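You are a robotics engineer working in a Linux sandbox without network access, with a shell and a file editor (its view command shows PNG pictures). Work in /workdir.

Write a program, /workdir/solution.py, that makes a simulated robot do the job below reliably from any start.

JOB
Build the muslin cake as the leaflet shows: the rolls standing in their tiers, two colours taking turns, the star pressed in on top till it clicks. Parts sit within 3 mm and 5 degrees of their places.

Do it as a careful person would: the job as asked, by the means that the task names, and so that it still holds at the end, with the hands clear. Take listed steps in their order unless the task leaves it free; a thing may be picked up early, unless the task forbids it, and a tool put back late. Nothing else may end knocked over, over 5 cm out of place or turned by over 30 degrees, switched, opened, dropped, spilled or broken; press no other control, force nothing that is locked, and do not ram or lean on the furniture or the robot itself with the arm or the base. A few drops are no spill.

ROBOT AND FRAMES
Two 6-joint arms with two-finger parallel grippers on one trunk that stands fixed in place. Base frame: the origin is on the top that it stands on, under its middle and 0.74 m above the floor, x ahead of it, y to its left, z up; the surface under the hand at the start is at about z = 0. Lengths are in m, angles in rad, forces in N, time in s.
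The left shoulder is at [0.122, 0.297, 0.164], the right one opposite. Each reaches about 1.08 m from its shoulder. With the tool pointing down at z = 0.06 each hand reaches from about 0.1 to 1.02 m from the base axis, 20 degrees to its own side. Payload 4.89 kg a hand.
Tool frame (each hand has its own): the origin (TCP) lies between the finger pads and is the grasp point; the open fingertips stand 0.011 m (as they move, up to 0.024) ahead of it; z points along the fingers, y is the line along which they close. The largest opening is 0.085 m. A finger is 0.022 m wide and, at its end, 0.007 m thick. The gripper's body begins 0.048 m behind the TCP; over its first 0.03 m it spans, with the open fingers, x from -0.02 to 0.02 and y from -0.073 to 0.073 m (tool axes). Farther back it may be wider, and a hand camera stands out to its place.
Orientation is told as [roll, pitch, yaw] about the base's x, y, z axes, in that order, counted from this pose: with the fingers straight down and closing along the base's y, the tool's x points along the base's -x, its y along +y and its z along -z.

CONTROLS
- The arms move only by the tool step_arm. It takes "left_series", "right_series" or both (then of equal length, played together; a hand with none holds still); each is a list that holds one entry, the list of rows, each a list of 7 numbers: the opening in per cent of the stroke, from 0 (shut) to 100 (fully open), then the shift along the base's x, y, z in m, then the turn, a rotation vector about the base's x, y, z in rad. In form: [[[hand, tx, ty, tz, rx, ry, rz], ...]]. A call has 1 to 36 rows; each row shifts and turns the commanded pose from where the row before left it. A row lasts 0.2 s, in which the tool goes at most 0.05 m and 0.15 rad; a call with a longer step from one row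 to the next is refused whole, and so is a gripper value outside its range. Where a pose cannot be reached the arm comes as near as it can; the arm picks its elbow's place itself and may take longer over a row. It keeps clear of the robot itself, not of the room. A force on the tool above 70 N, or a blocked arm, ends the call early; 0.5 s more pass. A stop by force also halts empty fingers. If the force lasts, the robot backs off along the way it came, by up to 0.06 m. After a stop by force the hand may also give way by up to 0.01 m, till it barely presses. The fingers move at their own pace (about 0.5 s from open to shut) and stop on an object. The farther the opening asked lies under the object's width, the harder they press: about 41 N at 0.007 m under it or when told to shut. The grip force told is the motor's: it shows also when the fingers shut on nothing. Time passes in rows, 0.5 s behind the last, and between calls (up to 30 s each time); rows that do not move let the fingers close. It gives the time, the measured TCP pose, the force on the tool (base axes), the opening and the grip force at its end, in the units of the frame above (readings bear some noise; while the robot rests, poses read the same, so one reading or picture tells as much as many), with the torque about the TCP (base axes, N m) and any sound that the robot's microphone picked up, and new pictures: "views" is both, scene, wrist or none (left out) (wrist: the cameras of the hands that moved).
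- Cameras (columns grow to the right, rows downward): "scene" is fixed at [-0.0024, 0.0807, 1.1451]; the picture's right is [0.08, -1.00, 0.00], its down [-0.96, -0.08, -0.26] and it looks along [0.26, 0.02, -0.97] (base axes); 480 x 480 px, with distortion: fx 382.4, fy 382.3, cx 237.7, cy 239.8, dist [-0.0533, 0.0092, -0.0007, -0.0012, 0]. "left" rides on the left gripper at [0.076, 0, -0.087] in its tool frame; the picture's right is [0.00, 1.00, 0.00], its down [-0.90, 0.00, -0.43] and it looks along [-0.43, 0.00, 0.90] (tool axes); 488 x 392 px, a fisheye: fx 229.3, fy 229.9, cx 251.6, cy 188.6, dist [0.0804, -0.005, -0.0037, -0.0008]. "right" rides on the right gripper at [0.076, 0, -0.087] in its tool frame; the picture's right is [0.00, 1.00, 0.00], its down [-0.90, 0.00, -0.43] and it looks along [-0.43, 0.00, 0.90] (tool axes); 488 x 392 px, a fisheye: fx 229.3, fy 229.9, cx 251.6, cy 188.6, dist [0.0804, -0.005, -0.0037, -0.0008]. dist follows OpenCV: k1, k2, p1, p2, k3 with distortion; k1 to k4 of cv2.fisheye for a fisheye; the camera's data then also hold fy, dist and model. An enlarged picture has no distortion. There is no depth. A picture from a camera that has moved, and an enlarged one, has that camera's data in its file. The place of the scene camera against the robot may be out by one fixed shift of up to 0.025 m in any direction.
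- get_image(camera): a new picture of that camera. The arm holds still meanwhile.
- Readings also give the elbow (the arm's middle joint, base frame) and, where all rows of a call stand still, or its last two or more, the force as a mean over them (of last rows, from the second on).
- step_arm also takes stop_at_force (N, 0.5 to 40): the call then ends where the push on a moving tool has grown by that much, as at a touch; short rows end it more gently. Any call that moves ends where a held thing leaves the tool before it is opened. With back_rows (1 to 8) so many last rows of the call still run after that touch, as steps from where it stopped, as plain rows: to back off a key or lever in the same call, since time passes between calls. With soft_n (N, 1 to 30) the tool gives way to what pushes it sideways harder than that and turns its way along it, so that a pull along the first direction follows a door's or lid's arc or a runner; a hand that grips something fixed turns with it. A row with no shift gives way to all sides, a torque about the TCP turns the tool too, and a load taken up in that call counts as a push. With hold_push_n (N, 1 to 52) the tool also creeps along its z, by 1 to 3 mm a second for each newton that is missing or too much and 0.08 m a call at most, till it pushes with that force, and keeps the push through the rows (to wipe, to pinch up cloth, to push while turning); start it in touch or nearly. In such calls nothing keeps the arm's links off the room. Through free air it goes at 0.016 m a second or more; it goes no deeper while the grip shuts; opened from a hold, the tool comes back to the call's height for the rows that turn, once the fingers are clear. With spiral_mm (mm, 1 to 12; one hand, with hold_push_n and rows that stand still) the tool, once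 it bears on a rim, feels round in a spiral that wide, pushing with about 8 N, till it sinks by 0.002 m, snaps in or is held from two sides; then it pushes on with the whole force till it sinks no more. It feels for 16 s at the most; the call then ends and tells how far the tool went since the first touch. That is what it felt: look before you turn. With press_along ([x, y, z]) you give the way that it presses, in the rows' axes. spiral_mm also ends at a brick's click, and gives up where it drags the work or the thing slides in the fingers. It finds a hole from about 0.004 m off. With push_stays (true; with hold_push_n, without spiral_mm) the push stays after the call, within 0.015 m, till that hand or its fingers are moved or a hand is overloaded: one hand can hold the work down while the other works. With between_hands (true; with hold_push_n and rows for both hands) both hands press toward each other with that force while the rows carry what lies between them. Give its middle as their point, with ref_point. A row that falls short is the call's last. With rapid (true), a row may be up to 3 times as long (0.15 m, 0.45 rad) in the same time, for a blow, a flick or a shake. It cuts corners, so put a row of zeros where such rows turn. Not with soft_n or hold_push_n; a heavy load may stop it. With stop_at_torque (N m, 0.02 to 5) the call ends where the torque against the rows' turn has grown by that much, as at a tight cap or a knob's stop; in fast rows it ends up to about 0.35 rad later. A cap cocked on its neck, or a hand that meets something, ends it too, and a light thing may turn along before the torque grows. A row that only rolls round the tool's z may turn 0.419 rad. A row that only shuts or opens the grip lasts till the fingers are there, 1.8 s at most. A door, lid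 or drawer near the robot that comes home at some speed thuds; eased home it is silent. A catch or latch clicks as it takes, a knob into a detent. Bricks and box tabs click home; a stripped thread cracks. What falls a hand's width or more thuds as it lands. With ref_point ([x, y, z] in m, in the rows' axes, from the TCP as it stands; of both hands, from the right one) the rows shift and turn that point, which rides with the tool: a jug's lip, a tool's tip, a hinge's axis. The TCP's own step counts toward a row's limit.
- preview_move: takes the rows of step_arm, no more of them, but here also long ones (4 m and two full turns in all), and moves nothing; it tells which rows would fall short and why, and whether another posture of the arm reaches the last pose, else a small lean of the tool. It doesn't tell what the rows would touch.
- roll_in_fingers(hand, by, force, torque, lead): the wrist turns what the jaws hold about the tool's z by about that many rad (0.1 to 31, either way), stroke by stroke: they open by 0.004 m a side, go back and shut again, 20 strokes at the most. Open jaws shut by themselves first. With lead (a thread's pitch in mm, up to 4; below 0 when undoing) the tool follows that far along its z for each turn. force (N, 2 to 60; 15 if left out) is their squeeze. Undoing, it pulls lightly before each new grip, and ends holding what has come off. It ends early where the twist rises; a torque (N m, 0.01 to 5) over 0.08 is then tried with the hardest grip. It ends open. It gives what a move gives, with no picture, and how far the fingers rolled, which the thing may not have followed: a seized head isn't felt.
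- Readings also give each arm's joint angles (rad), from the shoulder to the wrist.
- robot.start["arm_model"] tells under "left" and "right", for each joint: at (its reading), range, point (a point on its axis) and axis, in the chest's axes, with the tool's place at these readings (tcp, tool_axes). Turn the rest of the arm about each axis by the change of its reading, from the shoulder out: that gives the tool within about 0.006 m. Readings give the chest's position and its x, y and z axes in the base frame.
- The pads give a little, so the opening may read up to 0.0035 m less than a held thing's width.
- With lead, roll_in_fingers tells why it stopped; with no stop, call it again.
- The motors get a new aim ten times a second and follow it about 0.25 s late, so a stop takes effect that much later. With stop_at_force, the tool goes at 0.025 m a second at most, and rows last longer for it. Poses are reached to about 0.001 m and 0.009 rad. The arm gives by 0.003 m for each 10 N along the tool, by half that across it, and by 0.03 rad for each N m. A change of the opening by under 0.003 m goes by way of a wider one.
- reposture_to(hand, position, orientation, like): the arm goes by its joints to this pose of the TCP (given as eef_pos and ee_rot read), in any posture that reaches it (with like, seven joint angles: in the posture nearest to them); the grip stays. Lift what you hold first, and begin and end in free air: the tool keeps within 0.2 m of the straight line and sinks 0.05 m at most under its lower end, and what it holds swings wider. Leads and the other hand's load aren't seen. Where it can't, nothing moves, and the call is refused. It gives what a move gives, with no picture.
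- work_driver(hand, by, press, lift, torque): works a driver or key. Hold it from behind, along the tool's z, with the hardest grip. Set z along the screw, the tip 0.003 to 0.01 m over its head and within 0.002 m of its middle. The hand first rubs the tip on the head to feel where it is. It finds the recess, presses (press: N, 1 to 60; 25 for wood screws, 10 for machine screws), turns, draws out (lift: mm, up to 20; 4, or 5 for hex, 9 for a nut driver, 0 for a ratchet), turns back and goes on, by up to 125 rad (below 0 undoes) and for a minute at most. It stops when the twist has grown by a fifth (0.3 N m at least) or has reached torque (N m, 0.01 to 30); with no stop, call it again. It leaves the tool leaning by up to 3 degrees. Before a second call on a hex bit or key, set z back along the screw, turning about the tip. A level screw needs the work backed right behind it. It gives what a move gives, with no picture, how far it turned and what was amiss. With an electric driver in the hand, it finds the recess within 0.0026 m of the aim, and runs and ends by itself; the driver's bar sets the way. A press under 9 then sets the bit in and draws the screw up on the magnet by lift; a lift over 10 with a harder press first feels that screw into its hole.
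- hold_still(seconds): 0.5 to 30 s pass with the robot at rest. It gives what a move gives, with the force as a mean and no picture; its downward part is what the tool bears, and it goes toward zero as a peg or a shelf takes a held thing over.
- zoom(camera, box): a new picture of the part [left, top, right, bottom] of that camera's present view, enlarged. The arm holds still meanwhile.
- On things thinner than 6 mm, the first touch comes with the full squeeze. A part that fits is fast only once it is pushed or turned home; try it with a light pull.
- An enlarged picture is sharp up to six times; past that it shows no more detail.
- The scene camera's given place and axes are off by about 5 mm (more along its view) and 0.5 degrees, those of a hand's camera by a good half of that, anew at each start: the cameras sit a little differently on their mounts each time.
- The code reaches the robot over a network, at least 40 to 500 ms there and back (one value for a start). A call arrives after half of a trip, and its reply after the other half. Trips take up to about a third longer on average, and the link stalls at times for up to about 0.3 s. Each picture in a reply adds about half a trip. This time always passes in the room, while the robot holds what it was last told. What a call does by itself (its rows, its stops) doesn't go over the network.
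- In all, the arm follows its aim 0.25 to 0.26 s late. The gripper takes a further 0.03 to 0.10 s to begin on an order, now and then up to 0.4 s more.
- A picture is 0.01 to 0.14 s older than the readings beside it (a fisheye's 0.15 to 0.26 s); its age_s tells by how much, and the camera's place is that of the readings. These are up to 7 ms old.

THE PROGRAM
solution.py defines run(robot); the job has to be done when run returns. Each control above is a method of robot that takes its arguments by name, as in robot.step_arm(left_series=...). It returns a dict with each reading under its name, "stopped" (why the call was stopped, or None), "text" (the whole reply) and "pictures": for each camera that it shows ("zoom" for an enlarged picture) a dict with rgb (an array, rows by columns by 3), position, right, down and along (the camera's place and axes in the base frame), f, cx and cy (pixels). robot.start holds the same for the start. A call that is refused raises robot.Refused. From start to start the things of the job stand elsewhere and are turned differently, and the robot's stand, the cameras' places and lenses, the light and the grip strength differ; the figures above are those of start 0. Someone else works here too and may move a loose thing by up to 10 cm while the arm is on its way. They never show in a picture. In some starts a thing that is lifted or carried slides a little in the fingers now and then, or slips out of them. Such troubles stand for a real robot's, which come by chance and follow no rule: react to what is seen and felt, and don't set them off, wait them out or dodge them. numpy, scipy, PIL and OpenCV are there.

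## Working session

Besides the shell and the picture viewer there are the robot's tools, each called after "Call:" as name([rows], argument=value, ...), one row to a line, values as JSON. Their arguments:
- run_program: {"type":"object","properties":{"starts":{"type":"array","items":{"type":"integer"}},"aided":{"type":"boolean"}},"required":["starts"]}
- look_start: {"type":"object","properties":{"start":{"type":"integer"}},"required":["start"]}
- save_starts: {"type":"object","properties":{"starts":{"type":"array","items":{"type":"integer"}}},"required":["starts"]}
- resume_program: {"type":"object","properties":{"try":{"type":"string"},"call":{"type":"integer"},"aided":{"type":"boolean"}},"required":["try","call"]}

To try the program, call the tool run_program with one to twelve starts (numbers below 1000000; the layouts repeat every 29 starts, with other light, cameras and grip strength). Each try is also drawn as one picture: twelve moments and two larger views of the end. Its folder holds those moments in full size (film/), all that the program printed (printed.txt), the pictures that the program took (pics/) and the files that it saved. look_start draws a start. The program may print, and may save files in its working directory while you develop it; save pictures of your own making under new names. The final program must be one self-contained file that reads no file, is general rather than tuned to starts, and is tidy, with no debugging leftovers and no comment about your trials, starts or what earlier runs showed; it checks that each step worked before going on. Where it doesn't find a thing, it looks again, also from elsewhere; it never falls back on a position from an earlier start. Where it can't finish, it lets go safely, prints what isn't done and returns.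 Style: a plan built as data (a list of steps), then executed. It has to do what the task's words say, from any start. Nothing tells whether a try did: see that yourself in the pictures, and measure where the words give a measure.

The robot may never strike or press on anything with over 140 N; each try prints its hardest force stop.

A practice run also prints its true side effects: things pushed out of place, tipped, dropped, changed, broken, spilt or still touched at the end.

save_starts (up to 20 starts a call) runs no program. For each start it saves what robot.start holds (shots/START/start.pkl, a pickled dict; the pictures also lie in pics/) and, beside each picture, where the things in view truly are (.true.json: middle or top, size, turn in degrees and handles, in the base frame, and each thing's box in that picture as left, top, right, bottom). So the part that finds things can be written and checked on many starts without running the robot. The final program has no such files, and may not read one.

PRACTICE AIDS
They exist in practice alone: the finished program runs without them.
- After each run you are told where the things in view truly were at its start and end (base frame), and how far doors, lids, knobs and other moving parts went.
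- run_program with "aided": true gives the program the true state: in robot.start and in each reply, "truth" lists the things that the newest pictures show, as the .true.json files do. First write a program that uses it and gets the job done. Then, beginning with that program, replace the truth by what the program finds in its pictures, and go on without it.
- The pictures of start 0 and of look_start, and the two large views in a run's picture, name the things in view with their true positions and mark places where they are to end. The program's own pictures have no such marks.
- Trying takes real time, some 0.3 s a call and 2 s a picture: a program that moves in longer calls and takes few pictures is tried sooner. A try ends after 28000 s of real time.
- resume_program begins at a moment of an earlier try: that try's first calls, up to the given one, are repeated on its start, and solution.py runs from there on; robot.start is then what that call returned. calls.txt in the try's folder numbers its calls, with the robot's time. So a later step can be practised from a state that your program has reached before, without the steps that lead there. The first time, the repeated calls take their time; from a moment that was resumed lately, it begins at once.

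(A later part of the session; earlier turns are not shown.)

```bash
cd /workdir && cat src/10_body.py src/15_parts.py
```

```text
"""Builds the muslin cake of the leaflet with two arms and their hand cameras."""
import itertools
from collections import Counter, namedtuple
from dataclasses import dataclass, replace
from functools import cache, cached_property

import cv2
import numpy as np
from scipy.ndimage import map_coordinates
from scipy.optimize import least_squares, minimize
from scipy.spatial.transform import Rotation

# ----------------------------------------------------------------- geometry

UP = np.array([0.0, 0.0, 1.0])
FINGERS_DOWN = np.diag([-1.0, 1.0, -1.0])


class Setback(Exception):
    """Something did not go as meant; a new look at the place is due before the next try."""

    def __init__(self, reason, place=None):
        super().__init__(reason)
        self.place = place


def wrap(angle):
    return (angle + np.pi) % (2 * np.pi) - np.pi


def heading(angle):
    return np.array([np.cos(angle), np.sin(angle), 0.0])


def bearing(vector):
    return np.arctan2(vector[1], vector[0])


def apart(a, b):
    """Distance in the plane of the table."""
    return np.hypot(a[0] - b[0], a[1] - b[1])


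def turn(rotvec):
    return cv2.Rodrigues(np.asarray(rotvec, float))[0]


def turn_between(old, new):
    return Rotation.from_matrix(new @ old.T).as_rotvec()


def across(axis):
    """Two directions square to an axis and to each other."""
    first = np.cross([0.0, 1.0, 0.0] if abs(axis[2]) > 0.7 else UP, axis)
    first /= np.linalg.norm(first)
    return first, np.cross(axis, first)


def circle(centre, radius, axis=UP, count=90):
    angle = np.linspace(0, 2 * np.pi, count, endpoint=False)[:, None]
    u, v = across(axis)
    return centre + radius * (np.cos(angle) * u + np.sin(angle) * v)


class Pose(namedtuple("Pose", "p yaw lean", defaults=(0.0,))):
    """Tool pose: fingers down, leaned about the closing line, then turned about the vertical."""

    @property
    def axes(self):
        c, s, cl, sl = np.cos(self.yaw), np.sin(self.yaw), np.cos(self.lean), np.sin(self.lean)
        return np.array([[-c * cl, -s, -c * sl], [-s * cl, c, -s * sl], [sl, 0.0, -cl]])

    def shifted(self, by):
        return self._replace(p=self.p + by)

    def backed(self, by):
        return self.shifted(-by * self.axes[:, 2])

    def at_height(self, z):
        return self._replace(p=np.array([self.p[0], self.p[1], z]))


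def pose_with(local, world, yaw, lean=0.0):
    """The pose that brings a point of the tool frame to a point of the room."""
    return Pose(np.asarray(world) - Pose(0, yaw, lean).axes @ local, yaw, lean)


# ---------------------------------------------------------------- the robot

STROKE = 0.0853
CAMERA = np.array([0.076, 0.0, -0.087])
CAMERA_DIP = 0.445
UPPER_ARM, FOREARM, SIDESTEP, WRIST, HAND = 0.425, 0.392, 0.134, 0.1, 0.242


def fingertip(opening):
    """How far the fingertips stand ahead of the TCP."""
    return np.sqrt(0.0572 ** 2 - (opening / 2 - 0.005) ** 2) - 0.033


def balls(a, b, radius, count):
    """A rod as a row of balls (x, y, z, radius)."""
    a, b = np.asarray(a, float), np.asarray(b, float)
    return np.c_[a + np.linspace(0, 1, count)[:, None] * (b - a), np.full(count, radius)]


@cache
def hand_balls(opening):
    """Gripper and camera in the tool frame."""
    half, tip = opening / 2, fingertip(opening)
    rods = [balls([0, 0, -0.088], [0, 0, -0.14], 0.04, 3),
            balls([0.04, 0, -0.11], [0.082, 0, -0.1], 0.024, 3)]
    for s in (-1, 1):
        for x in (-0.0075, 0.0, 0.0075):
            rods.append(balls([x, s * (half + 0.0035), tip - 0.0035],
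                              [x, s * (half + 0.0035), tip - 0.034], 0.004, 4))
        for x in (-0.004, 0.004):
            rods.append(balls([x, s * (half + 0.0075), tip - 0.013],
                              [x, s * (half + 0.0075), tip - 0.034], 0.007, 3))
        rods.append(balls([0, s * (half + 0.014), tip - 0.05],
                          [0, s * (0.045 + half / 3), -0.068], 0.016, 3))
    return np.vstack(rods)


def carried(local, pose):
    return np.c_[pose.p + local[:, :3] @ pose.axes.T, local[:, 3]]


def ball_gap(a, b):
    distance = np.linalg.norm(a[:, None, :3] - b[None, :, :3], axis=2)
    return (distance - a[:, None, 3] - b[None, :, 3]).min()


def pillar_gap(a, pillars):
    """Least gap between balls and upright cylinders (x, y, radius, top)."""
    out = np.hypot(a[:, None, 0] - pillars[:, 0], a[:, None, 1] - pillars[:, 1]) - pillars[:, 2]
    over = a[:, None, 2] - pillars[:, 3]
    return (np.hypot(np.maximum(out, 0), np.maximum(over, 0)) - a[:, None, 3]).min()


MAST = np.vstack([balls([0, 0, 0.01], [0, 0, 0.1], 0.052, 4),
                  balls([0.045, 0, 0.11], [-0.11, 0, 0.11], 0.036, 6),
                  balls([-0.01, 0, 0.14], [-0.28, 0, 1.0], 0.03, 24)])


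class Kinematics:
    """One arm in its working posture: elbow up, hand beyond the wrist."""

    def __init__(self, start, name):
        self.side = 1.0 if name == "right" else -1.0
        self.base = np.add(start["chest position"], start["arm_model"][name]["point"][0])
        self.limits = np.array(start["arm_model"][name]["range"])
        self.column = balls(self.base * [1, 1, 0.1], self.base, 0.066, 4)

    def facing(self, p):
        """Bearing of the arm's plane when the wrist is over p."""
        offset = np.arcsin(SIDESTEP / max(apart(p, self.base), SIDESTEP))
        return bearing(p - self.base) - self.side * offset

    def ahead(self, facing, reach, z):
        """The point that lies so far out along the arm's plane."""
        aside = self.side * SIDESTEP * heading(facing + np.pi / 2)
        return self.base * [1, 1, 0] + reach * heading(facing) + aside + z * UP

    def links(self, pose):
        """Balls round the arm (near links, far links), or None where it cannot take the pose."""
        across, _, along = pose.axes.T
        last = pose.p - HAND * along
        if apart(last, self.base) < SIDESTEP + 0.03:
            return None
        facing = wrap(self.facing(last))
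        out, aside = heading(facing), self.side * heading(facing + np.pi / 2)
        pitch = np.arctan2(-along @ out, -along[2])
        forward = np.cos(pitch) * out - np.sin(pitch) * UP
        wrist = last - WRIST * forward - 0.127 * aside
        r, h = (wrist - self.base) @ out, wrist[2] - self.base[2]
        bend = (r * r + h * h - UPPER_ARM ** 2 - FOREARM ** 2) / (2 * UPPER_ARM * FOREARM)
        if not -0.955 < bend < 0.96 or abs(along @ aside) > 0.9:
            return None
        bend = np.arccos(bend)
        lift = np.arctan2(r, h) - np.arctan2(FOREARM * np.sin(bend), UPPER_ARM + FOREARM * np.cos(bend))
        roll = np.arctan2(self.side * across @ np.cross(along, forward), -across @ forward)
        joints = np.array([self.side * facing, lift, bend, lift + bend - pitch, -roll])
        low, high = self.limits[[0, 1, 3, 4, 6]].T
        if (joints < low + 0.08).any() or (joints > high - 0.08).any():
            return None
        elbow = self.base + UPPER_ARM * (np.sin(lift) * out + np.cos(lift) * UP)
        near = np.vstack([balls(self.base + 0.07 * aside, self.base + 0.15 * aside, 0.064, 3),
                          balls(self.base + 0.138 * aside, elbow + 0.138 * aside, 0.056, 9)[1:]])
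        far = np.vstack([balls(wrist - 0.02 * aside, wrist + 0.127 * aside, 0.044, 4),
                         balls(last - 0.12 * forward, last, 0.044, 4),
                         balls(last - 0.02 * along, last + 0.1 * along, 0.044, 4),
                         balls(elbow + 0.15 * aside, elbow, 0.062, 4),
                         balls(elbow, wrist, 0.046, 9)[1:-1]])
        return near, far


# ---------------------------------------------------------------- the parts

Roll = namedtuple("Roll", "name radius height grip_depth")
Tray = namedtuple("Tray", "name radius height floor rim_in rim_out rim_top post post_top")
Star = namedtuple("Star", "name radius height middle notch thickness peg")

MUSLIN = Roll("muslin", 0.022, 0.075, 0.024)
CLOTH = Roll("face cloth", 0.0165, 0.058, 0.022)
SOCK = Roll("sock", 0.0135, 0.044, 0.017)
BOARD = Tray("board", 0.096, 0.118, 0.024, 0.0685, 0.0715, 0.056, 0.0225, 0.1)
WIDE = Tray("wide tier", 0.0555, 0.0805, 0.004, 0.052, 0.055, 0.03, 0.017, 0.063)
NARROW = Tray("narrow tier", 0.0425, 0.05, 0.004, 0.0392, 0.0422, 0.024, 0.01, 0.05)
STAR = Star("star", 0.026, 0.079, 0.0536, 0.0135, 0.01, 0.013)

KIT = [(BOARD, "wood", 1), (WIDE, "wood", 1), (NARROW, "wood", 1), (STAR, "gold", 1),
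       (MUSLIN, "blue", 3), (MUSLIN, "white", 3), (CLOTH, "yellow", 3), (CLOTH, "green", 3),
       (SOCK, "pink", 5)]


@dataclass(eq=False)
class Thing:
    """A part in the room: the middle of its foot and the way its axis points."""
    shape: tuple
    colour: str
    foot: np.ndarray
    axis: np.ndarray
    score: float = 0.0
    yaw: float = 0.0

    def __str__(self):
        return f"{self.colour} {self.shape.name}" if isinstance(self.shape, Roll) else self.shape.name

    def along(self, height):
        return self.foot + height * self.axis

    @property
    def middle(self):
        return self.along(self.shape.height / 2)

    @property
    def top(self):
        return self.along(self.shape.height)

    @property
    def upright(self):
        return self.axis[2] > 0.8

    def overlaps(self, other):
        return apart(self.middle, other.middle) < 0.8 * (self.shape.radius + other.shape.radius)

    def drums(self):
        """The cylinders (radius, top) that it is made of, from its foot up."""
        shape = self.shape
        if isinstance(shape, Tray):
            return [(shape.radius, shape.floor), (shape.rim_out, shape.rim_top),
                    (shape.post, shape.post_top), (0.005, shape.height)]
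        return [(shape.radius, shape.height)]

    def balls(self):
        """Its surface, roughly."""
        centres = np.vstack([circle(self.along(height), radius - 0.009, self.axis, 10)
                             for radius, top in self.drums()[:3] for height in (0.009, top - 0.009)])
        return np.c_[centres, np.full(len(centres), 0.01)]

    def seen_from(self, p, axes):
        """The same part in the frame that has this origin and these axes."""
        return replace(self, foot=(self.foot - p) @ axes, axis=self.axis @ axes)

    def pillars(self):
        """Upright cylinders (x, y, radius, top) that contain it."""
        shape = self.shape
        if self.upright:
            return [[*self.middle[:2], radius, self.foot[2] + top] for radius, top in self.drums()]
        points = [self.along(share * shape.height) for share in (0.2, 0.5, 0.8)]
        return [[x, y, shape.radius + 0.002, z + shape.radius] for x, y, z in points]
```

```bash
cd /workdir && cat src/20_view.py src/30_scan.py src/40_fit.py
```

```text
# ----------------------------------------------------------------- pictures

# Hue angle, strength and spread of each colour in the plane of log colour ratios.
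HUES = {"blue": (-2.21, 0.58, 0.35), "green": (2.64, 0.41, 0.4), "pink": (0.15, 0.45, 0.45),
        "yellow": (1.42, 1.0, 0.2), "gold": (1.34, 1.0, 0.2), "wood": (1.14, 0.5, 0.2)}


def blur(image, sigma):
    return cv2.GaussianBlur(image, (0, 0), sigma)


class View:
    """A picture with its camera. mount corrects the camera's place, tint its colour cast;
    the robot's balls and the parts given may hide what lies behind them."""

    def __init__(self, picture, mount=np.zeros(6), tint=np.ones(3), robot=(), parts=()):
        self.picture, self.tint, self.robot, self.parts = picture, tint, robot, parts
        self.rgb = picture["rgb"]
        given = np.column_stack([picture["right"], picture["down"], picture["along"]])
        self.centre = picture["position"] + given @ mount[:3]
        self.axes = given @ turn(mount[3:])
        self.focal = np.array([picture["f"], picture.get("fy", picture["f"])])
        self.middle = np.array([picture["cx"], picture["cy"]])
        self.fisheye = picture.get("model") == "fisheye"

    def pixels(self, points):
        q = (np.asarray(points) - self.centre) @ self.axes
        if not self.fisheye:
            return self.middle + self.focal * q[..., :2] / np.maximum(q[..., 2:], 1e-3)
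        r = np.hypot(q[..., 0], q[..., 1])[..., None] + 1e-9
        angle = np.minimum(np.arctan2(r, q[..., 2:]), 1.5)
        angle = angle * np.polyval([*self.picture["dist"][::-1], 1], angle * angle)
        return self.middle + self.focal * q[..., :2] * angle / r

    def sample(self, image, points):
        """The image's values where these points show; beyond its edge the edge goes on."""
        uv = self.pixels(points)
        return map_coordinates(image, [uv[..., 1], uv[..., 0]], order=1, mode="nearest")

    def metres_per_pixel(self, point):
        return np.linalg.norm(point - self.centre) / self.focal[0]

    @cached_property
    def depth(self):
        """How far each pixel sees before something hides the rest."""
        height, width = self.rgb.shape[:2]
        depth = np.full((height, width), 9.0, np.float32)
        if self.fisheye:
            v, u = np.mgrid[:height, :width]
            depth[np.hypot(u - self.middle[0], v - self.middle[1]) > 1.06 * self.focal[0]] = 0
        lumps = []
        for *centre, radius in self.robot:
            ray = centre - self.centre
            distance = np.linalg.norm(ray)
            if ray @ self.axes[:, 2] > 0.2 * distance and distance > 1.3 * radius:
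                radius = radius / np.sqrt(1 - (radius / distance) ** 2) + 0.002
                lumps.append((distance, circle(centre, radius, ray / distance, 14)))
        for part in self.parts:
            for radius, top in part.drums():
                outline = np.vstack([circle(part.along(height), radius, part.axis, 24) for height in (0, top)])
                lumps.append((np.linalg.norm(part.along(top) - self.centre) + 0.015, outline))
        for distance, outline in sorted(lumps, key=lambda lump: -lump[0]):
            cv2.fillConvexPoly(depth, cv2.convexHull(self.pixels(outline).round().astype(np.int32)), distance)
        return depth

    def sees(self, points):
        uv = self.pixels(points)
        depth = map_coordinates(self.depth, [uv[..., 1], uv[..., 0]], order=0)
        return depth > np.linalg.norm(points - self.centre, axis=-1)

    @cached_property
    def light(self):
        return np.log(self.rgb.astype(np.float32).mean(2) + 8)

    @cached_property
    def warmth(self):
        return (self.rgb / self.tint).astype(np.float32) @ np.float32([1.0, 0.3, -1.0]) / 128

    @cached_property
    def chroma(self):
        """Hue angle and strength of each pixel."""
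        r, g, b = np.moveaxis(np.log((self.rgb + 8.0) / self.tint).astype(np.float32), 2, 0)
        return np.arctan2((r + g) / 2 - b, r - g), np.hypot((r + g) / 2 - b, r - g)

    def likeness(self, colour):
        """How much each pixel shows this colour, from 0 to 1."""
        angle, strength = self.chroma
        if colour in HUES:
            hue, full, spread = HUES[colour]
            return np.clip(2.5 * strength / full - 0.7, 0, 1) * np.exp(-(wrap(angle - hue) / spread) ** 4)
        if colour == "white":
            plain = np.clip(2.5 - cv2.dilate(blur(strength, 1), np.ones((2, 2))) / 0.1, 0, 1)
            pale = np.clip((cv2.erode(self.light, np.ones((3, 3))) - 4.2) / 0.3, 0, 1)
            texture = blur(abs(blur(self.light, 0.6) - blur(self.light, 1.5)), 1.5)
            grain = np.percentile(texture, 25)
            return plain * pale * np.clip((texture - 1.5 * grain) / (2 * grain + 0.008), 0, 1)
        if colour == "rim":
            ridge = cv2.morphologyEx(self.light, cv2.MORPH_TOPHAT, np.ones((5, 5)))
            return np.clip(2 - strength / 0.25, 0, 1) * np.clip(ridge / 0.12, 0, 1)
        if colour == "print":
            return np.clip(blur(self.light, 1.2) - blur(self.light, 4), -0.1, 0.1) * 10
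        return np.maximum(np.clip(strength / 0.15 - 1, 0, 1), np.clip(4.6 - self.light, 0, 0.3) / 0.3)

    def colour_at(self, points):
        """Which of the rolls' colours these points show."""
        r, g, b = (np.log((np.median(self.sample(self.rgb[..., c], points)) + 8.0) / self.tint[c]) for c in range(3))
        shade = complex(r - g, (r + g) / 2 - b)
        shades = {name: HUES[name][1] * np.exp(1j * HUES[name][0]) for name in ("blue", "green", "pink", "yellow")}
        shades["white"] = 0
        return min(shades, key=lambda name: abs(shades[name] - shade))


# ------------------------------------------------ finding things on the table

CELL = 0.0025
LEAFLET_WIDTH, LEAFLET_LENGTH, LEAFLET_SLOPE = 0.42, 0.3, np.radians(60)


def table_tint(views):
    """The colour cast of one camera, taken from the grey table."""
    x, y = np.mgrid[0.0:0.55:0.01, -0.7:0.9:0.01]
    points = np.stack([x, y, 0 * x], -1).reshape(-1, 3)
    shades = np.vstack([np.column_stack([view.sample(view.rgb[..., c], points[view.sees(points)]) + 8.0
                                         for c in range(3)]) for view in views])
    return np.median(shades / shades.mean(1, keepdims=True), axis=0)


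class Scan:
    """Several pictures laid over each other on level planes above a part of the table."""

    def __init__(self, views, low, high):
        self.views = views
        cells = 4 * np.ceil(np.subtract(high, low)[:2] / (4 * CELL)).astype(int)
        self.x, self.y = np.reshape(low[:2], (2, 1, 1)) + CELL * np.indices(cells)
        self.images, self.planes = {}, {}

    def unfold(self, colour, grid):
        """Each view's likeness over a flat grid of points, with the weight that it deserves."""
        coarse = cv2.resize(grid, None, fx=0.25, fy=0.25, interpolation=cv2.INTER_AREA)
        for view in self.views:
            if (view, colour) not in self.images:
                self.images[view, colour] = view.likeness(colour).astype(np.float32)
            uv, distance = (cv2.resize(values.astype(np.float32), grid.shape[1::-1])
                            for values in (view.pixels(coarse), np.linalg.norm(coarse - view.centre, axis=-1)))
            nearness = np.minimum(0.4 / distance, 1)
            weight = (cv2.remap(view.depth, uv, None, cv2.INTER_NEAREST) > distance) * nearness ** 2 * nearness
            yield cv2.remap(self.images[view, colour], uv, None, cv2.INTER_LINEAR), weight

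    def level(self, z):
        return np.stack([self.x, self.y, np.full_like(self.x, z)], -1)

    def plane(self, colour, z, slack=1):
        """How well the views agree that this colour lies at this height."""
        if (colour, z) not in self.planes:
            total, weights = 0.0, 0.08
            for image, weight in self.unfold(colour, self.level(z)):
                total = total + weight * cv2.dilate(image, np.ones((slack, slack)))
                weights = weights + weight
            self.planes[colour, z] = (total / weights) ** 2
        return self.planes[colour, z]

    def covers(self, point):
        """Whether the views could have shown a part at this point."""
        inside = (self.x.min() + 0.025 < point[0] < self.x.max() - 0.025
                  and self.y.min() + 0.025 < point[1] < self.y.max() - 0.025)
        return inside and sum(view.sees(point[None])[0] for view in self.views) >= 2

    @staticmethod
    def match(plane, outside, band=0.008, around=1.0):
        """Mean within a shape less the mean in a band round it; outside(x, y) is the distance from its edge."""
        distance = outside(*np.mgrid[-34:35, -34:35] * CELL)
        inner, outer = distance < 0, (distance > 0.003) & (distance < 0.003 + band)
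        return cv2.filter2D(plane, -1, inner / inner.sum() - around * outer / outer.sum())

    def disc(self, colour, z, radius, around=1.0):
        return self.match(self.plane(colour, z), lambda x, y: np.hypot(x, y) - radius, around=around)

    def bar(self, colour, z, length, width):
        """The best match of a bar at any bearing, and that bearing."""
        angles = np.linspace(0, np.pi, 18, endpoint=False)
        scores = np.array([self.match(self.plane(colour, z), lambda x, y, a=a: np.maximum(
            abs(x * np.cos(a) + y * np.sin(a)) - length / 2,
            abs(y * np.cos(a) - x * np.sin(a)) - width / 2)) for a in angles])
        return scores.max(0), angles[scores.argmax(0)]

    def peaks(self, score, least):
        best = (score >= cv2.dilate(score, np.ones((9, 9)))) & (score > least)
        return [((i, j), np.array([self.x[i, j], self.y[i, j], 0.0])) for i, j in np.argwhere(best)]

    def rolls(self, shape, colour):
        score = self.disc(colour, shape.height, shape.radius - 0.002)
        found = [Thing(shape, colour, p, UP, score[at]) for at, p in self.peaks(score, 0.2)]
        score, angle = self.bar(colour, 1.4 * shape.radius, shape.height - 0.003, 1.6 * shape.radius)
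        for at, p in self.peaks(score, 0.25):
            axis = heading(angle[at])
            found.append(Thing(shape, colour, p + shape.radius * UP - shape.height / 2 * axis, axis, score[at] - 0.08))
        return found

    def trays(self, shape, colour):
        rim = self.match(self.plane("rim", shape.rim_top, slack=2),
                         lambda x, y: abs(np.hypot(x, y) - shape.rim_in - 0.0015) - 0.002, 0.005)
        post = self.disc(colour, shape.post_top - 0.006, shape.post, around=0.0)
        score = 1.6 * np.sqrt(np.maximum(rim, 0) * np.maximum(post, 0))
        return [Thing(shape, colour, p, UP, score[at]) for at, p in self.peaks(score, 0.25)]

    def stars(self, shape, colour):
        score, angle = self.bar(colour, shape.middle + 0.006, 1.7 * shape.radius, 1.2 * shape.thickness)
        return [Thing(shape, colour, p, UP, score[at], angle[at]) for at, p in self.peaks(score, 0.2)]

    def claims(self):
        """Everything that looks like a part, the likeliest first."""
        finders = {Roll: self.rolls, Tray: self.trays, Star: self.stars}
        claims = [thing for shape, colour, _ in KIT for thing in finders[type(shape)](shape, colour)]
        busy = self.plane("clutter", 0.01)
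        for claim in claims:
            distance = np.hypot(self.x - claim.middle[0], self.y - claim.middle[1]) - claim.shape.radius
            claim.score -= 0.7 * max(busy[(distance > 0.01) & (distance < 0.035)].mean() - 0.15, 0)
        return sorted((claim for claim in claims if claim.score > 0.15), key=lambda claim: -claim.score)

    def clutter(self):
        """Low pillars over whatever is not bare table."""
        cells = self.level(0.01)[2::5, 2::5][cv2.blur(self.plane("clutter", 0.01), (5, 5))[2::5, 2::5] > 0.4]
        return np.c_[cells[:, :2], np.tile([0.009, 0.04], (len(cells), 1))]

    def leaflets(self):
        """Where printed sheets lean: the middle of each one's lower edge."""
        up, y = np.mgrid[0.005:0.195:0.004, -1.2:1.198:0.004]
        edges, profiles = np.arange(0.4, 0.72, 0.005), []
        for edge in edges:
            grid = np.stack([edge + up * np.cos(LEAFLET_SLOPE), y, up * np.sin(LEAFLET_SLOPE)], -1)
            image, weight = np.array(list(self.unfold("print", grid))).transpose(1, 0, 2, 3)
            agreement = (image * weight).sum(0) ** 2 - ((image * weight) ** 2).sum(0)
            profiles.append((agreement / (weight.sum(0) ** 2 - (weight ** 2).sum(0) + 0.05)).mean(0))
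        score = cv2.blur(np.array(profiles), (int(0.95 * LEAFLET_WIDTH / 0.004), 1))
        found = []
        while score.max() > 0.06:
            i, j = np.unravel_index(score.argmax(), score.shape)
            found.append(np.array([edges[i], y[0, j], score[i, j]]))
            score[:, abs(y[0] - y[0, j]) < LEAFLET_WIDTH] = 0
        return found


# --------------------------------------------------- measuring in close views

PITCH = 0.0041
GOOD_SPIRAL = 0.5


def find_spiral(view, shape, near, axis=UP, reach=0.01):
    """The middle of a roll's wound end, in the plane through near, and how clearly it shows."""
    step = 0.0005
    size, spare = int((shape.radius - 0.003) / step), int(reach / step)
    u, v = across(axis)
    a, b = np.mgrid[-size - spare:size + spare + 1, -size - spare:size + spare + 1] * step
    grid = near + a[..., None] * u + b[..., None] * v
    image = view.sample(view.light, grid)
    image = np.clip(image - blur(image, 0.4 * PITCH / step), -0.4, 0.4) * view.sees(grid)
    a, b = np.mgrid[-size:size + 1, -size:size + 1] * step
    r = np.hypot(a, b)
    weight = ((r > 0.002) & (r < size * step)) / np.maximum(r, 0.005)
    weight /= weight.sum()

    def swept(values, kernel):
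        return cv2.matchTemplate(values.astype(np.float32), kernel.astype(np.float32), cv2.TM_CCORR)

    phases = [2 * np.pi * r / PITCH + hand * np.arctan2(b, a) for hand in (1, -1)]
    wave = np.max([np.hypot(swept(image, weight * np.cos(phase)), swept(image, weight * np.sin(phase)))
                   for phase in phases], axis=0)
    score = wave / np.sqrt(swept(image ** 2, weight) / 2 + 1e-5)
    i, j = 1 + np.array(np.unravel_index(score[1:-1, 1:-1].argmax(), np.subtract(score.shape, 2)))
    fine = [np.clip((c - a) / (4 * b - 2 * a - 2 * c + 1e-9), -1, 1)
            for a, b, c in (score[i - 1:i + 2, j], score[i, j - 1:j + 2])]
    return near + step * ((i - spare + fine[0]) * u + (j - spare + fine[1]) * v), score[i, j]


def fit_roll(view, roll, reach):
    """The roll whose top shows near that of the one given, with the same axis; or None."""
    top, score = find_spiral(view, roll.shape, roll.top, roll.axis, reach)
    if score < GOOD_SPIRAL or view.colour_at(circle(top, 0.6 * roll.shape.radius, roll.axis)) != roll.colour:
        return None
    return replace(roll, foot=roll.foot + top - roll.top, score=score)


def fit_lying_roll(view, roll):
    """A roll that lies near the one given with an end towards the camera; or None."""
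    shape, towards = roll.shape, bearing(view.centre - roll.middle)
    middle = roll.middle * [1, 1, 0] + shape.radius * UP

    def end_at(angle, near, reach):
        point, score = find_spiral(view, shape, near, heading(angle), reach)
        ray = point - view.centre
        return score, angle, view.centre + ray * (shape.radius - view.centre[2]) / ray[2]

    def best(tries):
        return max(tries, key=lambda found: found[0])

    score, angle, end = best(end_at(angle, middle + (shape.height / 2 + depth) * heading(angle), 0.03)
                             for angle in towards + np.linspace(-0.8, 0.8, 9) for depth in (-0.018, 0, 0.018))
    for spread in (0.3, 0.1):
        score, angle, end = best([end_at(angle + change, end, 0.003) for change in np.linspace(-spread, spread, 9)])
    if score < GOOD_SPIRAL - 0.1 or view.colour_at(circle(end, 0.6 * shape.radius, heading(angle))) != roll.colour:
        return None
    return replace(roll, foot=end - shape.height * heading(angle), axis=heading(angle), score=score)


def tray_outline(tray):
    """Points on the edges of a tray's rim and post, their outward directions, and which edge each lies on."""
    shape, outward = tray.shape, circle(np.zeros(3), 1.0, tray.axis)
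    rings = [(shape.rim_out, shape.rim_top), (shape.rim_in, shape.rim_top), (shape.post, shape.post_top)]
    points = np.vstack([tray.along(height) + radius * outward for radius, height in rings])
    return points, np.tile(outward, (3, 1)), np.repeat(np.arange(3), len(outward))


def edge_contrast(view, points, outward, edge, width):
    """How strongly each point lies on its edge: the rim is paler, the post warmer than what borders it."""
    def fall(image):
        return view.sample(image, points - width * outward) - view.sample(image, points + width * outward)

    return np.where(edge == 2, fall(view.warmth), np.where(edge == 0, 1, -1) * fall(view.light))


def tray_edges(view, tray, reach):
    """Where the edges show within reach of the tray's outline: the outline's indices and the points."""
    points, outward, edge = tray_outline(tray)
    steps = np.linspace(-reach, reach, 41)[:, None, None]
    contrast = blur(edge_contrast(view, points + steps * outward, outward, edge, 0.0005), 0.7)
    best = contrast.argmax(0)
    good = (contrast.max(0) > 0.04) & (best > 0) & (best < len(steps) - 1) & view.sees(points)
    return np.flatnonzero(good), (points + steps[best, 0] * outward)[good]


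def edge_misses(view, tray, indices, pixels):
    """How far, in pixels, the tray's outline passes from the edges found."""
    points, outward, _ = tray_outline(tray)
    here = view.pixels(points[indices])
    tangent = view.pixels((points + 1e-4 * np.cross(tray.axis, outward))[indices]) - here
    miss = pixels - here
    return (miss[:, 0] * tangent[:, 1] - miss[:, 1] * tangent[:, 0]) / np.linalg.norm(tangent, axis=1)


def fit_tray(view, tray, reach, loose=False):
    """The tray that shows near the one given, or None. If loose, its height and tilt are fitted too."""
    u, v = across(tray.axis)
    points, outward, edge = (values[::2] for values in tray_outline(tray))
    shifts = np.array([a * u + b * v for a, b in itertools.product(np.arange(-reach, reach + 1e-4, 0.0012), repeat=2)])
    moved = points + shifts[:, None]
    contrast = np.clip(edge_contrast(view, moved, outward, edge, 0.0014), -0.2, 0.2) * view.sees(moved)
    tray = replace(tray, foot=tray.foot + shifts[contrast.sum(1).argmax()])

    def changed(by):
        rise, *tilt = by[2:] if loose else (0, 0, 0)
        axis = turn(tilt[0] * u + tilt[1] * v) @ tray.axis
        return replace(tray, foot=tray.foot + by[0] * u + by[1] * v + rise * tray.axis, axis=axis)

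    scale = view.metres_per_pixel(tray.top)
    for window in (0.003, 0.002, 0.0012):
        indices, found = tray_edges(view, tray, window)
        if len(indices) < 30:
            return None
        pixels = view.pixels(found)
        fit = least_squares(lambda by: edge_misses(view, changed(by), indices, pixels), np.zeros(5 if loose else 2),
                            loss="cauchy", f_scale=0.2 * window / scale, x_scale=1e-3)
        tray = changed(fit.x)
    points, _, edge = tray_outline(tray)
    close = np.bincount(edge[indices[abs(fit.fun) * scale < 0.0008]], minlength=3)
    seen = np.bincount(edge[view.sees(points)], minlength=3)
    score = close.sum() / seen.sum()
    return replace(tray, score=score) if score > 0.45 and close[2] > 0.4 * seen[2] else None


def fit_mount(views, tray):
    """How a camera sits on its hand, from views of one tray; and the median miss in pixels."""
    sights = []
    for view in views:
        found = fit_tray(view, tray, 0.018, loose=True)
        if found:
            indices, points = tray_edges(view, found, 0.001)
            sights.append((view.picture, indices, view.pixels(points)))
    if len(sights) < 3:
        return np.zeros(6), np.inf

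    def misses(values):
        moved = replace(tray, foot=tray.foot + [*values[6:], 0])
        return np.concatenate([edge_misses(View(picture, values[:6]), moved, indices, pixels)
                               for picture, indices, pixels in sights] + [100 * values[:6]])

    values = least_squares(misses, np.zeros(8), x_scale=1e-3).x
    fit = least_squares(misses, values, loss="cauchy", f_scale=0.5, x_scale=1e-3)
    return fit.x[:6], np.median(abs(fit.fun))


def star_faces(star):
    """The corners of the two faces of the star's plate."""
    angle = np.arange(10)[:, None] * np.pi / 5
    normal = heading(star.yaw + np.pi / 2)
    corners = star.along(STAR.middle) + np.tile([[STAR.radius], [STAR.notch]], (5, 1)) * (
        np.cos(angle) * star.axis + np.sin(angle) * np.cross(normal, star.axis))
    return corners + STAR.thickness / 2 * normal, corners - STAR.thickness / 2 * normal


def star_mask(view, star):
    front, back = ((view.pixels(face) * 16).round().astype(np.int32) for face in star_faces(star))
    mask = np.zeros(view.rgb.shape[:2], np.uint8)
    for polygon in [front, back] + [np.array([front[i], front[i - 1], back[i - 1], back[i]]) for i in range(10)]:
        cv2.fillPoly(mask, [polygon], 1, shift=4)
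    return mask.astype(bool)


def fit_star(views, star):
    """The standing star that shows near the one given in views from two sides, or None."""
    golds = [view.likeness("gold") for view in views]
    gains = [np.where(view.depth > np.linalg.norm(star.top - view.centre), 2 * gold - 1, 0)
             for view, gold in zip(views, golds)]

    def changed(by):
        return replace(star, foot=star.foot + by[:3] / 1000, yaw=star.yaw + by[3] / 25)

    def misfit(by):
        return -sum(gain[star_mask(view, changed(by))].sum() for view, gain in zip(views, gains))

    guesses = itertools.product(range(-12, 13, 6), range(-12, 13, 6), (0, 15), np.linspace(-39, 39, 8, endpoint=False))
    by = min(map(np.array, guesses), key=misfit)
    for size in (4.0, 2.0, 0.7):
        simplex = by + size * np.eye(5, 4, -1)
        by = minimize(misfit, by, method="Nelder-Mead", options=dict(initial_simplex=simplex, xatol=0.03, fatol=3)).x
    star, scores = changed(by), []
    for view, gold in zip(views, golds):
        mask = star_mask(view, star)
        border = cv2.dilate(mask.astype(np.uint8), np.ones((19, 19))).astype(bool) & ~mask
        scores.append(gold[mask].mean() - gold[border].mean() if mask.any() else 0.0)
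    return replace(star, score=np.mean(scores)) if np.mean(scores) > 0.65 else None
```

```bash
cd /workdir && cat src/50_arm.py src/60_room.py src/70_lookout.py
```

```text
# ------------------------------------------------------------------- moving

ROW_SHIFT, ROW_TURN, MOST_ROWS = 0.04, 0.14, 36
TUCKED = 0.3
TOUCH = 3.0


def eased(rows):
    """Shares of a way, row by row, with a gentle start and end."""
    if rows <= 1:
        return np.ones(1)
    steps = np.r_[0.4, np.ones(int(np.ceil(max(rows - 1.4, 0)))), 0.7, 0.3]
    return np.cumsum(steps) / steps.sum()


def straight(a, b, pace=ROW_SHIFT):
    """Poses row by row from a to b."""
    swing, tip = wrap(b.yaw - a.yaw), b.lean - a.lean
    rows = max(np.linalg.norm(b.p - a.p) / pace, np.hypot(swing, tip) / ROW_TURN)
    return [Pose(a.p + s * (b.p - a.p), a.yaw + s * swing, a.lean + s * tip) for s in eased(rows)]


class Arm(Kinematics):
    """Moves one arm and reads its sensors."""

    def __init__(self, robot, name):
        super().__init__(robot.start, name)
        self.robot, self.name = robot, name
        self.lens = robot.start["pictures"][name]
        self.mount, self.tint = np.zeros(6), np.ones(3)
        self.opening = STROKE
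        self.load = None
        self.read(robot.start)
        self.aim_p, self.aim_axes = self.p, self.axes

    def read(self, reply):
        self.reply = reply
        self.p = np.array(reply[self.name + "_eef_pos"])
        self.axes = Rotation.from_euler("xyz", reply[self.name + "_ee_rot"]).as_matrix() @ FINGERS_DOWN
        self.width = reply[self.name + "_width"]
        self.force = np.array(reply[self.name + "_force"])

    @property
    def held(self):
        """The part in the hand, as it stands in the room."""
        return replace(self.load, foot=self.p + self.axes @ self.load.foot, axis=self.axes @ self.load.axis)

    @property
    def pose(self):
        across, closing, along = self.aim_axes.T
        return Pose(self.aim_p, np.arctan2(-closing[0], closing[1]), np.arctan2(across[2], -along[2]))

    def rows(self, poses):
        p, axes, rows = self.aim_p, self.aim_axes, []
        for pose in poses:
            row = [100 * self.opening / STROKE, *(pose.p - p), *turn_between(axes, pose.axes)]
            rows.append([float(value) for value in row])
            p, axes = pose.p, pose.axes
        return {self.name + "_series": [rows]}

    def follow(self, poses, **options):
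        """Goes through the poses; tells whether it came to the last one."""
        for first in range(0, len(poses), MOST_ROWS):
            part = poses[first:first + MOST_ROWS]
            self.read(self.robot.step_arm(**self.rows(part), **options))
            self.aim_p, self.aim_axes = part[-1].p, part[-1].axes
            astray = (self.reply["stopped"] or np.linalg.norm(self.p - self.aim_p) > 0.0035
                      or np.linalg.norm(turn_between(self.axes, self.aim_axes)) > 0.03)
            if astray:
                self.aim_p, self.aim_axes = self.p, self.axes
            if self.load and self.width < self.opening + 0.002:
                lost, self.load = self.held, None
                raise Setback(f"the {lost} slipped out of the fingers", lost.foot)
            if astray:
                return False
        return True

    def go(self, pose, pace=ROW_SHIFT, **options):
        """Moves straight to a pose; tells whether it came there."""
        for _ in range(3):
            if self.follow(straight(self.pose, pose, pace), **options):
                return True
            if self.reply["stopped"]:
                break
        return False

    def feel(self, pose):
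        """Moves straight to a pose, unless it touches something on the way."""
        return self.go(pose, 0.005, stop_at_force=TOUCH)

    def settle(self, pose, point, tolerance=0.0004):
        """Corrects the aim till a point of the tool is where this pose puts it. Gives the correction."""
        for _ in range(4):
            miss = pose.p + pose.axes @ point - self.p - self.axes @ point
            if np.hypot(*miss[:2]) < tolerance:
                break
            self.follow([self.pose.shifted(miss * [0.9, 0.9, 0])])
        return (self.aim_p - pose.p) * [1, 1, 0]

    def set_opening(self, opening):
        self.opening = round(float(np.clip(opening, 0, STROKE)), 4)
        self.follow([self.pose])

    def allowed(self, poses):
        """Asks the robot whether it would follow this way."""
        picks = np.unique(np.linspace(0, len(poses) - 1, MOST_ROWS).round().astype(int))
        try:
            reply = self.robot.preview_move(**self.rows([poses[i] for i in picks]))
        except self.robot.Refused:
            return True
        return "short" not in reply["text"]

    def swing(self, a, b):
        """Poses row by row from a to b: a straight line, but round the arm's own foot."""
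        ends = []
        for pose in (a, b):
            facing = wrap(self.facing(pose.p - HAND * pose.axes[:, 2]))
            angle = facing + wrap(bearing(pose.p - self.base) - facing)
            ends.append([angle, apart(pose.p, self.base), pose.p[2],
                         facing + wrap(pose.yaw - facing) - angle, pose.lean])
        s = np.linspace(0, 1, 60)
        angle, radius, z, yaw, lean = np.linspace(*ends, len(s)).T
        arc = max(abs(angle[-1] - angle[0]), 1e-4)
        chord = 0.0
        if arc < 3:
            chord = np.sin(arc) / (np.sin((1 - s) * arc) / radius[0] + np.sin(s * arc) / radius[-1])
        radius = np.maximum(chord, np.minimum(radius, TUCKED))
        way = np.c_[self.base[0] + radius * np.cos(angle), self.base[1] + radius * np.sin(angle), z,
                    yaw + angle, lean]
        step = np.diff(way, axis=0)
        time = np.r_[0, np.cumsum(1e-6 + np.maximum(np.linalg.norm(step[:, :3], axis=1) / ROW_SHIFT,
                                                    np.linalg.norm(step[:, 3:], axis=1) / ROW_TURN))]
        rows = np.column_stack([np.interp(eased(time[-1]) * time[-1], time, column) for column in way.T])
        return [Pose(row[:3], row[3], row[4]) for row in rows]

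    def camera(self):
        """The view that the camera would have now, without taking a picture."""
        along, right = self.axes @ turn([0, -CAMERA_DIP, 0])[:, 2], self.axes[:, 1]
        return dict(self.lens, position=self.p + self.axes @ CAMERA, right=right, along=along,
                    down=np.cross(along, right))

    def picture(self, points=None):
        """A new picture: the whole view, or an enlarged one that takes in these points."""
        if points is None:
            return self.robot.get_image(camera=self.name)["pictures"][self.name]
        uv = View(self.camera(), self.mount).pixels(points).reshape(-1, 2)
        size = np.array(self.lens["rgb"].shape[1::-1])
        half = int(np.clip(np.ptp(uv, axis=0).max() / 2, 41, size.min() / 2 - 1))
        u, v = np.clip((uv.min(0) + uv.max(0)) / 2, half, size - half).astype(int).tolist()
        return self.robot.zoom(camera=self.name, box=[u - half, v - half, u + half, v + half])["pictures"]["zoom"]

    def station(self, outward, reach, z, roll=0.0, lean=0.0):
        """A pose told from the arm's own foot, alike for both arms in the mirror."""
        facing = -self.side * outward
        return Pose(self.ahead(facing, reach, z), facing - self.side * roll, lean)

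    def body(self, pose):
        """All of the arm's balls."""
        return np.vstack([self.column, carried(hand_balls(self.opening), pose), *(self.links(pose) or ())])


# ------------------------------------------------------------------ the room

PARKINGS = [(1.6, 0.28, 0.5), (2.5, 0.28, 0.5), (0.8, 0.26, 0.52), (0.0, 0.24, 0.55)]
WIDE_BERTH, NARROW_BERTH = 0.022, 0.0015


class Clearance:
    """Tells how much room one arm has to spare in a pose, with the other standing as given."""

    def __init__(self, room, arm, parking=None, without=None):
        other = room.other(arm)
        self.room, self.arm = room, arm
        self.other = other.body(parking or other.pose)
        pillars = [pillar for thing in room.loose + room.cake if thing is not without for pillar in thing.pillars()]
        self.pillars = np.vstack([np.reshape(pillars, (-1, 4)), room.clutter])

    def room_gap(self, body):
        x, y, z, radius = body.T
        low, high = body.min(0) - 0.16, body.max(0) + 0.16
        near = self.pillars[((self.pillars[:, :2] > low[:2]) & (self.pillars[:, :2] < high[:2])).all(1)
                            & (self.pillars[:, 3] > low[2])]
        gaps = [(self.room.wall - x - radius).min(), pillar_gap(body, near) if len(near) else 1.0]
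        for edge, middle, _ in self.room.leaflets:
            face = z * np.cos(LEAFLET_SLOPE) - (x - edge) * np.sin(LEAFLET_SLOPE)
            sides = abs(y - middle) - LEAFLET_WIDTH / 2 - 0.005
            gaps.append((np.max([face, sides, z - LEAFLET_LENGTH * np.sin(LEAFLET_SLOPE)], 0) - radius).min() - 0.006)
        return min(gaps)

    def __call__(self, pose, opening=STROKE, berth=WIDE_BERTH, load=None):
        """The least of all gaps, less what each should be; load is given as balls in the tool frame."""
        links = self.arm.links(pose)
        if links is None:
            return -1.0
        hand = carried(hand_balls(opening), pose)
        lowest = (hand[:, 2] - hand[:, 3]).min()
        if load is not None:
            hand = np.vstack([hand, carried(load, pose)])
        moving = np.vstack([hand, links[1]])
        return min(lowest - 0.002, self.room_gap(hand) - berth, self.room_gap(np.vstack(links)) - 0.01,
                   ball_gap(hand, links[0]) - 0.022, ball_gap(hand, self.arm.column) - 0.015,
                   ball_gap(moving, MAST) - 0.005, ball_gap(moving, self.other[:4]) - 0.02,
                   ball_gap(np.vstack([moving, links[0]]), self.other[4:]) - 0.045)


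class Room:
    """What is known to stand where, and the ways of the arms through it."""

    def __init__(self, robot):
        self.arms = [Arm(robot, "left"), Arm(robot, "right")]
        self.loose, self.cake, self.leaflets = [], [], []
        self.clutter = np.zeros((0, 4))
        self.wall = max(0.66, *(arm.p[0] + 0.07 for arm in self.arms))

    def other(self, arm):
        return self.arms[arm is self.arms[0]]

    def view(self, arm, picture, without=None):
        robot = np.vstack([MAST] + [each.body(each.pose) for each in self.arms])
        parts = self.cake + [each.held for each in self.arms if each.load and each.load is not without]
        return View(picture, arm.mount, arm.tint, robot, [part for part in parts if part is not without])

    def look(self, arm):
        return self.view(arm, arm.picture())

    def zoom(self, arm, centre, radius, without=None):
        """An enlarged view of a ball of the room; the part to be measured is not taken to hide anything."""
        outline = circle(centre, radius, View(arm.camera()).axes[:, 2], 12)
        return self.view(arm, arm.picture(outline), without)

    def ways(self, arm, goal):
        """Free ways to a pose, the lowest first: up, across and down, if need be by way of the arm's front."""
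        clearance, start = Clearance(self, arm), arm.pose
        load = arm.load.balls() if arm.load else None

        def free(poses, berth, least=0.0):
            halves = [Pose((a.p + b.p) / 2, a.yaw + wrap(b.yaw - a.yaw) / 2, (a.lean + b.lean) / 2)
                      for a, b in zip(poses, poses[1:])]
            return all(clearance(pose, arm.opening, berth, load) >= least for pose in poses + halves)

        least = min(0.0, *(clearance(pose, arm.opening, NARROW_BERTH, load) - 0.002 for pose in (start, goal)))
        lowest = max(start.p[2], goal.p[2])
        for via in ([], [(0.0, 0.38)], [(0.8, 0.36)], [(-0.6, 0.42)]):
            for z in np.arange(lowest, max(lowest + 0.01, 0.46), 0.03):
                stops = [start.at_height(z), *(arm.station(*place, z) for place in via), goal.at_height(z)]
                across_way = [pose for a, b in zip(stops, stops[1:]) for pose in arm.swing(a, b)]
                up, down = straight(start, stops[0]), straight(stops[-1], goal)
                if free(across_way, WIDE_BERTH, max(least, -0.01)) and free(up, NARROW_BERTH, least) \
                        and free(down, NARROW_BERTH, least):
                    yield (up if z > start.p[2] + 1e-3 else []) + across_way + (down if z > goal.p[2] + 1e-3 else [])

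    def travel(self, arm, goal):
        for _ in range(3):
            way = next((way for way in itertools.islice(self.ways(arm, goal), 12) if arm.allowed(way)), None)
            if way is None:
                raise Setback(f"the {arm.name} arm has no free way")
            if arm.follow(way):
                return
            if arm.reply["stopped"]:
                raise Setback(f"the {arm.name} arm was stopped: {arm.reply['stopped']}", arm.p)
            if np.linalg.norm(arm.p - goal.p) < 0.01:
                return
        raise Setback(f"the {arm.name} arm falls short")

    def parkings(self, arm):
        """Where the other arm may wait while this one works."""
        return [self.other(arm).station(*place) for place in PARKINGS]

    def make_way(self, arm, parking):
        other = self.other(arm)
        if np.linalg.norm(other.pose.p - parking.p) > 0.02:
            if np.linalg.norm(arm.pose.p - arm.station(*PARKINGS[0]).p) > 0.02 and not next(self.ways(other, parking), None):
                self.travel(arm, arm.station(*PARKINGS[0]))
            self.travel(other, parking)

    def free_spots(self, thing):
        """Places where a part could be set down, the nearest and roomiest first."""
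        clearance = Clearance(self, self.arms[0], without=thing)
        ys = [part.foot[1] for part in self.loose + self.cake]
        spots = []
        for x, y in itertools.product(np.arange(0.14, 0.52, 0.03), np.arange(min(*ys, -0.3), max(*ys, 0.3), 0.03)):
            gap = clearance.room_gap(np.array([[x, y, 0.01, thing.shape.radius]]))
            if gap > 0.03 and apart((x, y), self.cake[0].foot) > BOARD.radius + 0.07:
                spots.append((apart((x, y), thing.middle) - 4 * min(gap, 0.07), x, y))
        return [np.array([x, y, 0.0]) for _, x, y in sorted(spots)]


# ------------------------------------------------------------- looking round

# Outward angle, reach, roll and lean of the poses from which each arm surveys the table.
SURVEY = [(-1.2, 0.5, 0, -0.3), (-1.0, 0.3, 0, -0.3), (-0.4, 0.4, -1.5, -0.3), (-0.2, 0.4, -1.5, 0.7),
          (0.4, 0.33, 0, 0.35), (0.4, 0.4, 1.5, -0.3), (1.0, 0.5, 1.5, -0.3), (1.2, 0.5, 0, 0.7),
          (1.2, 0.5, -1.5, -0.3), (1.8, 0.3, -1.5, -0.3), (1.8, 0.3, -1.5, 0.35)]
SURVEY_HEIGHT = 0.33
TABLE = np.array([[-0.12, -1.15], [0.76, 1.15]])
SURE = {Roll: 0.55, Tray: 0.75, Star: 9.0}

Vantage = namedtuple("Vantage", "pose sight")


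class Lookout:
    """Finds the parts and keeps the room's list of them true."""

    def __init__(self, room):
        self.room = room
        self.arm = room.arms[0]

    def vantages(self, point, distance, leans=(-0.25, 0.1, 0.45, 0.8)):
        """The arm and parking that can best look at a point, and the poses to look from."""
        room, choices = self.room, []
        ahead = CAMERA + distance * turn([0, 0.2 - CAMERA_DIP, 0])[:, 2]
        poses = [pose_with(ahead, point, yaw, lean) for yaw in np.arange(12) * np.pi / 6 for lean in leans]
        for arm in room.arms:
            parking = room.parkings(arm)[0]
            clearance = Clearance(room, arm, parking)
            found = [Vantage(pose, (point - pose.p - pose.axes @ CAMERA) / distance)
                     for pose in poses if clearance(pose, berth=0.04) > 0.005]
            choices.append((len(found) * (2 if arm is self.arm else 1), arm, parking, found))
        return sorted(choices, key=lambda choice: -choice[0])

    def tour(self, arm, parking, vantages, count, first=-UP):
        """Visits a few vantages that differ most, beginning with the one that looks most nearly along first."""
        def marks(vantage):
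            return np.r_[vantage.sight, 0.25 * heading(vantage.pose.yaw)]

        def merit(vantage):
            effort = 0.03 * abs(wrap(vantage.pose.yaw - arm.pose.yaw))
            if not visited:
                return vantage.sight @ first - effort
            return min(np.linalg.norm(marks(vantage) - marks(other)) for other in visited) - effort

        visited, left = [], list(vantages)
        if left:
            self.room.make_way(arm, parking)
            self.arm = arm
        while left and len(visited) < count:
            vantage = left.pop(np.argmax([merit(each) for each in left]))
            if any(arm.allowed(way) for way in itertools.islice(self.room.ways(arm, vantage.pose), 1)):
                self.room.travel(arm, vantage.pose)
                visited.append(vantage)
                yield arm

    def visit(self, point, distance, count, first=-UP, **choice):
        _, arm, parking, vantages = self.vantages(point, distance, **choice)[0]
        return self.tour(arm, parking, vantages, count, first)

    def sweep(self):
        """Pictures of the whole table, for each arm's camera."""
        room, views = self.room, {}
        for arm in room.arms:
            room.travel(arm, arm.station(*PARKINGS[0]))
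        for arm in room.arms:
            views[arm] = []
            for outward, reach, roll, lean in SURVEY[::-1]:
                pose = arm.station(outward, reach, SURVEY_HEIGHT + 0.04 * (len(room.cake) > 13), roll, lean)
                if any(arm.allowed(way) for way in itertools.islice(room.ways(arm, pose), 1)):
                    room.travel(arm, pose)
                    views[arm].append(room.look(arm))
            room.travel(arm, arm.station(*PARKINGS[0]))
            arm.tint = table_tint(views[arm])
        return views

    def survey(self):
        """Looks over the whole table; the first time, it also finds how the cameras sit."""
        room, views = self.room, self.sweep()

        def scan():
            return Scan([View(view.picture, arm.mount, arm.tint, view.robot, view.parts)
                         for arm in room.arms for view in views[arm]], *TABLE)

        if not room.leaflets or not all(arm.mount.any() for arm in room.arms):
            rough = scan()
            room.leaflets = rough.leaflets()
            room.wall = max([edge + 0.19 for edge, _, _ in room.leaflets] or [room.wall])
            room.loose = self.likeliest(self.claims(rough))
            self.calibrate()
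        room.loose = []
        self.take_stock(scan())

    def calibrate(self):
        trays = [thing for thing in self.room.loose if isinstance(thing.shape, Tray)]
        for arm in self.room.arms:
            choices = [(min(len(vantages), 30) * tray.score, tray, parking, vantages) for tray in trays
                       for _, each, parking, vantages in self.vantages(tray.along(0.04), 0.25) if each is arm]
            for _, tray, parking, vantages in sorted(choices, key=lambda choice: -choice[0]):
                if arm.mount.any():
                    break
                views = [self.room.zoom(arm, tray.along(tray.shape.rim_top), tray.shape.rim_out + 0.025)
                         for _ in self.tour(arm, parking, vantages, 5)]
                mount, miss = fit_mount(views, tray)
                if miss < 0.8:
                    arm.mount = mount

    def claims(self, scan):
        """What looks like a part and is neither robot, leaflet nor cake."""
        room = self.room

        def possible(claim):
            x, y, _ = claim.middle
            return (all(apart(claim.middle, arm.base) > 0.08 for arm in room.arms) and np.hypot(x, y) > 0.055
                    and all(x < edge or abs(y - middle) > LEAFLET_WIDTH / 2 for edge, middle, _ in room.leaflets)
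                    and x < room.wall - 0.03 and not any(claim.overlaps(part) for part in room.cake))

        return [claim for claim in scan.claims() if possible(claim)]

    def lacking(self, claim, known):
        """Whether a part of this kind is still unaccounted for, and the place is not taken."""
        count = next(count for shape, colour, count in KIT if (shape, colour) == (claim.shape, claim.colour))
        held = [arm.load for arm in self.room.arms if arm.load]
        same = [thing for thing in known + held + self.room.cake
                if (thing.shape, thing.colour) == (claim.shape, claim.colour)]
        return len(same) < count and not any(claim.overlaps(thing) for thing in known)

    def likeliest(self, claims, known=()):
        known = list(known)
        for claim in claims:
            if self.lacking(claim, known):
                known.append(claim)
        return known

    def take_stock(self, scan):
        """Replaces what was believed about the scanned area; whatever is doubtful gets a closer look."""
        room, claims = self.room, self.claims(scan)
        known = [thing for thing in room.loose if not scan.covers(thing.middle)]
        known = self.likeliest([claim for claim in claims if claim.upright and claim.colour != "white"
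                                and claim.score > SURE[type(claim.shape)]], known)
        room.loose = self.likeliest(claims, known)
        for check in (self.standing, self.lying):
            misses = Counter()
            for claim in claims:
                kind = claim.shape, claim.colour
                if misses[kind] < 4 and self.lacking(claim, known):
                    found = check(claim)
                    misses[kind] += not found
                    known = self.likeliest([found] if found else [], known)
        room.loose = known
        inside = ((room.clutter[:, :2] > (scan.x.min(), scan.y.min()))
                  & (room.clutter[:, :2] < (scan.x.max(), scan.y.max()))).all(1)
        clutter = [cell for cell in scan.clutter()
                   if all(apart(cell, (x, y)) > radius + 0.02
                          for thing in known + room.cake for x, y, radius, _ in thing.pillars())]
        room.clutter = np.vstack([room.clutter[~inside], np.reshape(clutter, (-1, 4))])

    def standing(self, claim):
        """The part as a close look shows it, if it stands upright there."""
        thing = replace(claim, foot=claim.middle * [1, 1, 0], axis=UP)
        if claim.shape is STAR:
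            views = [self.room.zoom(arm, thing.along(STAR.middle), 0.05)
                     for arm in self.visit(thing.along(STAR.middle), 0.22, 2, heading(0) - UP, leans=(-0.25, 0.1))]
            return fit_star(views, thing) if len(views) == 2 else None
        for arm in self.visit(thing.top, 0.24, 1):
            view = self.room.zoom(arm, thing.top, thing.shape.radius + 0.035)
            return fit_roll(view, thing, 0.03) if isinstance(thing.shape, Roll) else fit_tray(view, thing, 0.02)
        return None

    def lying(self, claim):
        """The roll as a look at one of its ends shows it, if it lies there."""
        if not isinstance(claim.shape, Roll):
            return None
        middle = claim.middle * [1, 1, 0] + claim.shape.radius * UP
        axis = heading(0) if claim.upright else claim.axis
        for sight in (axis, -axis, np.cross(UP, axis)):
            for arm in self.visit(middle, 0.25, 1, sight - 0.5 * UP, leans=(-0.6, -0.4)):
                found = fit_lying_roll(self.room.zoom(arm, middle, 0.075), claim)
                if found:
                    return found
        return None

    def look_round(self, place):
        """Takes stock of the table round a place."""
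        point = place * [1, 1, 0]
        views = [self.room.look(arm) for arm in self.visit(point, 0.36, 4, leans=(-0.1, 0.2, 0.45))]
        if len(views) > 1:
            self.take_stock(Scan(views, point - 0.16, point + 0.16))
```

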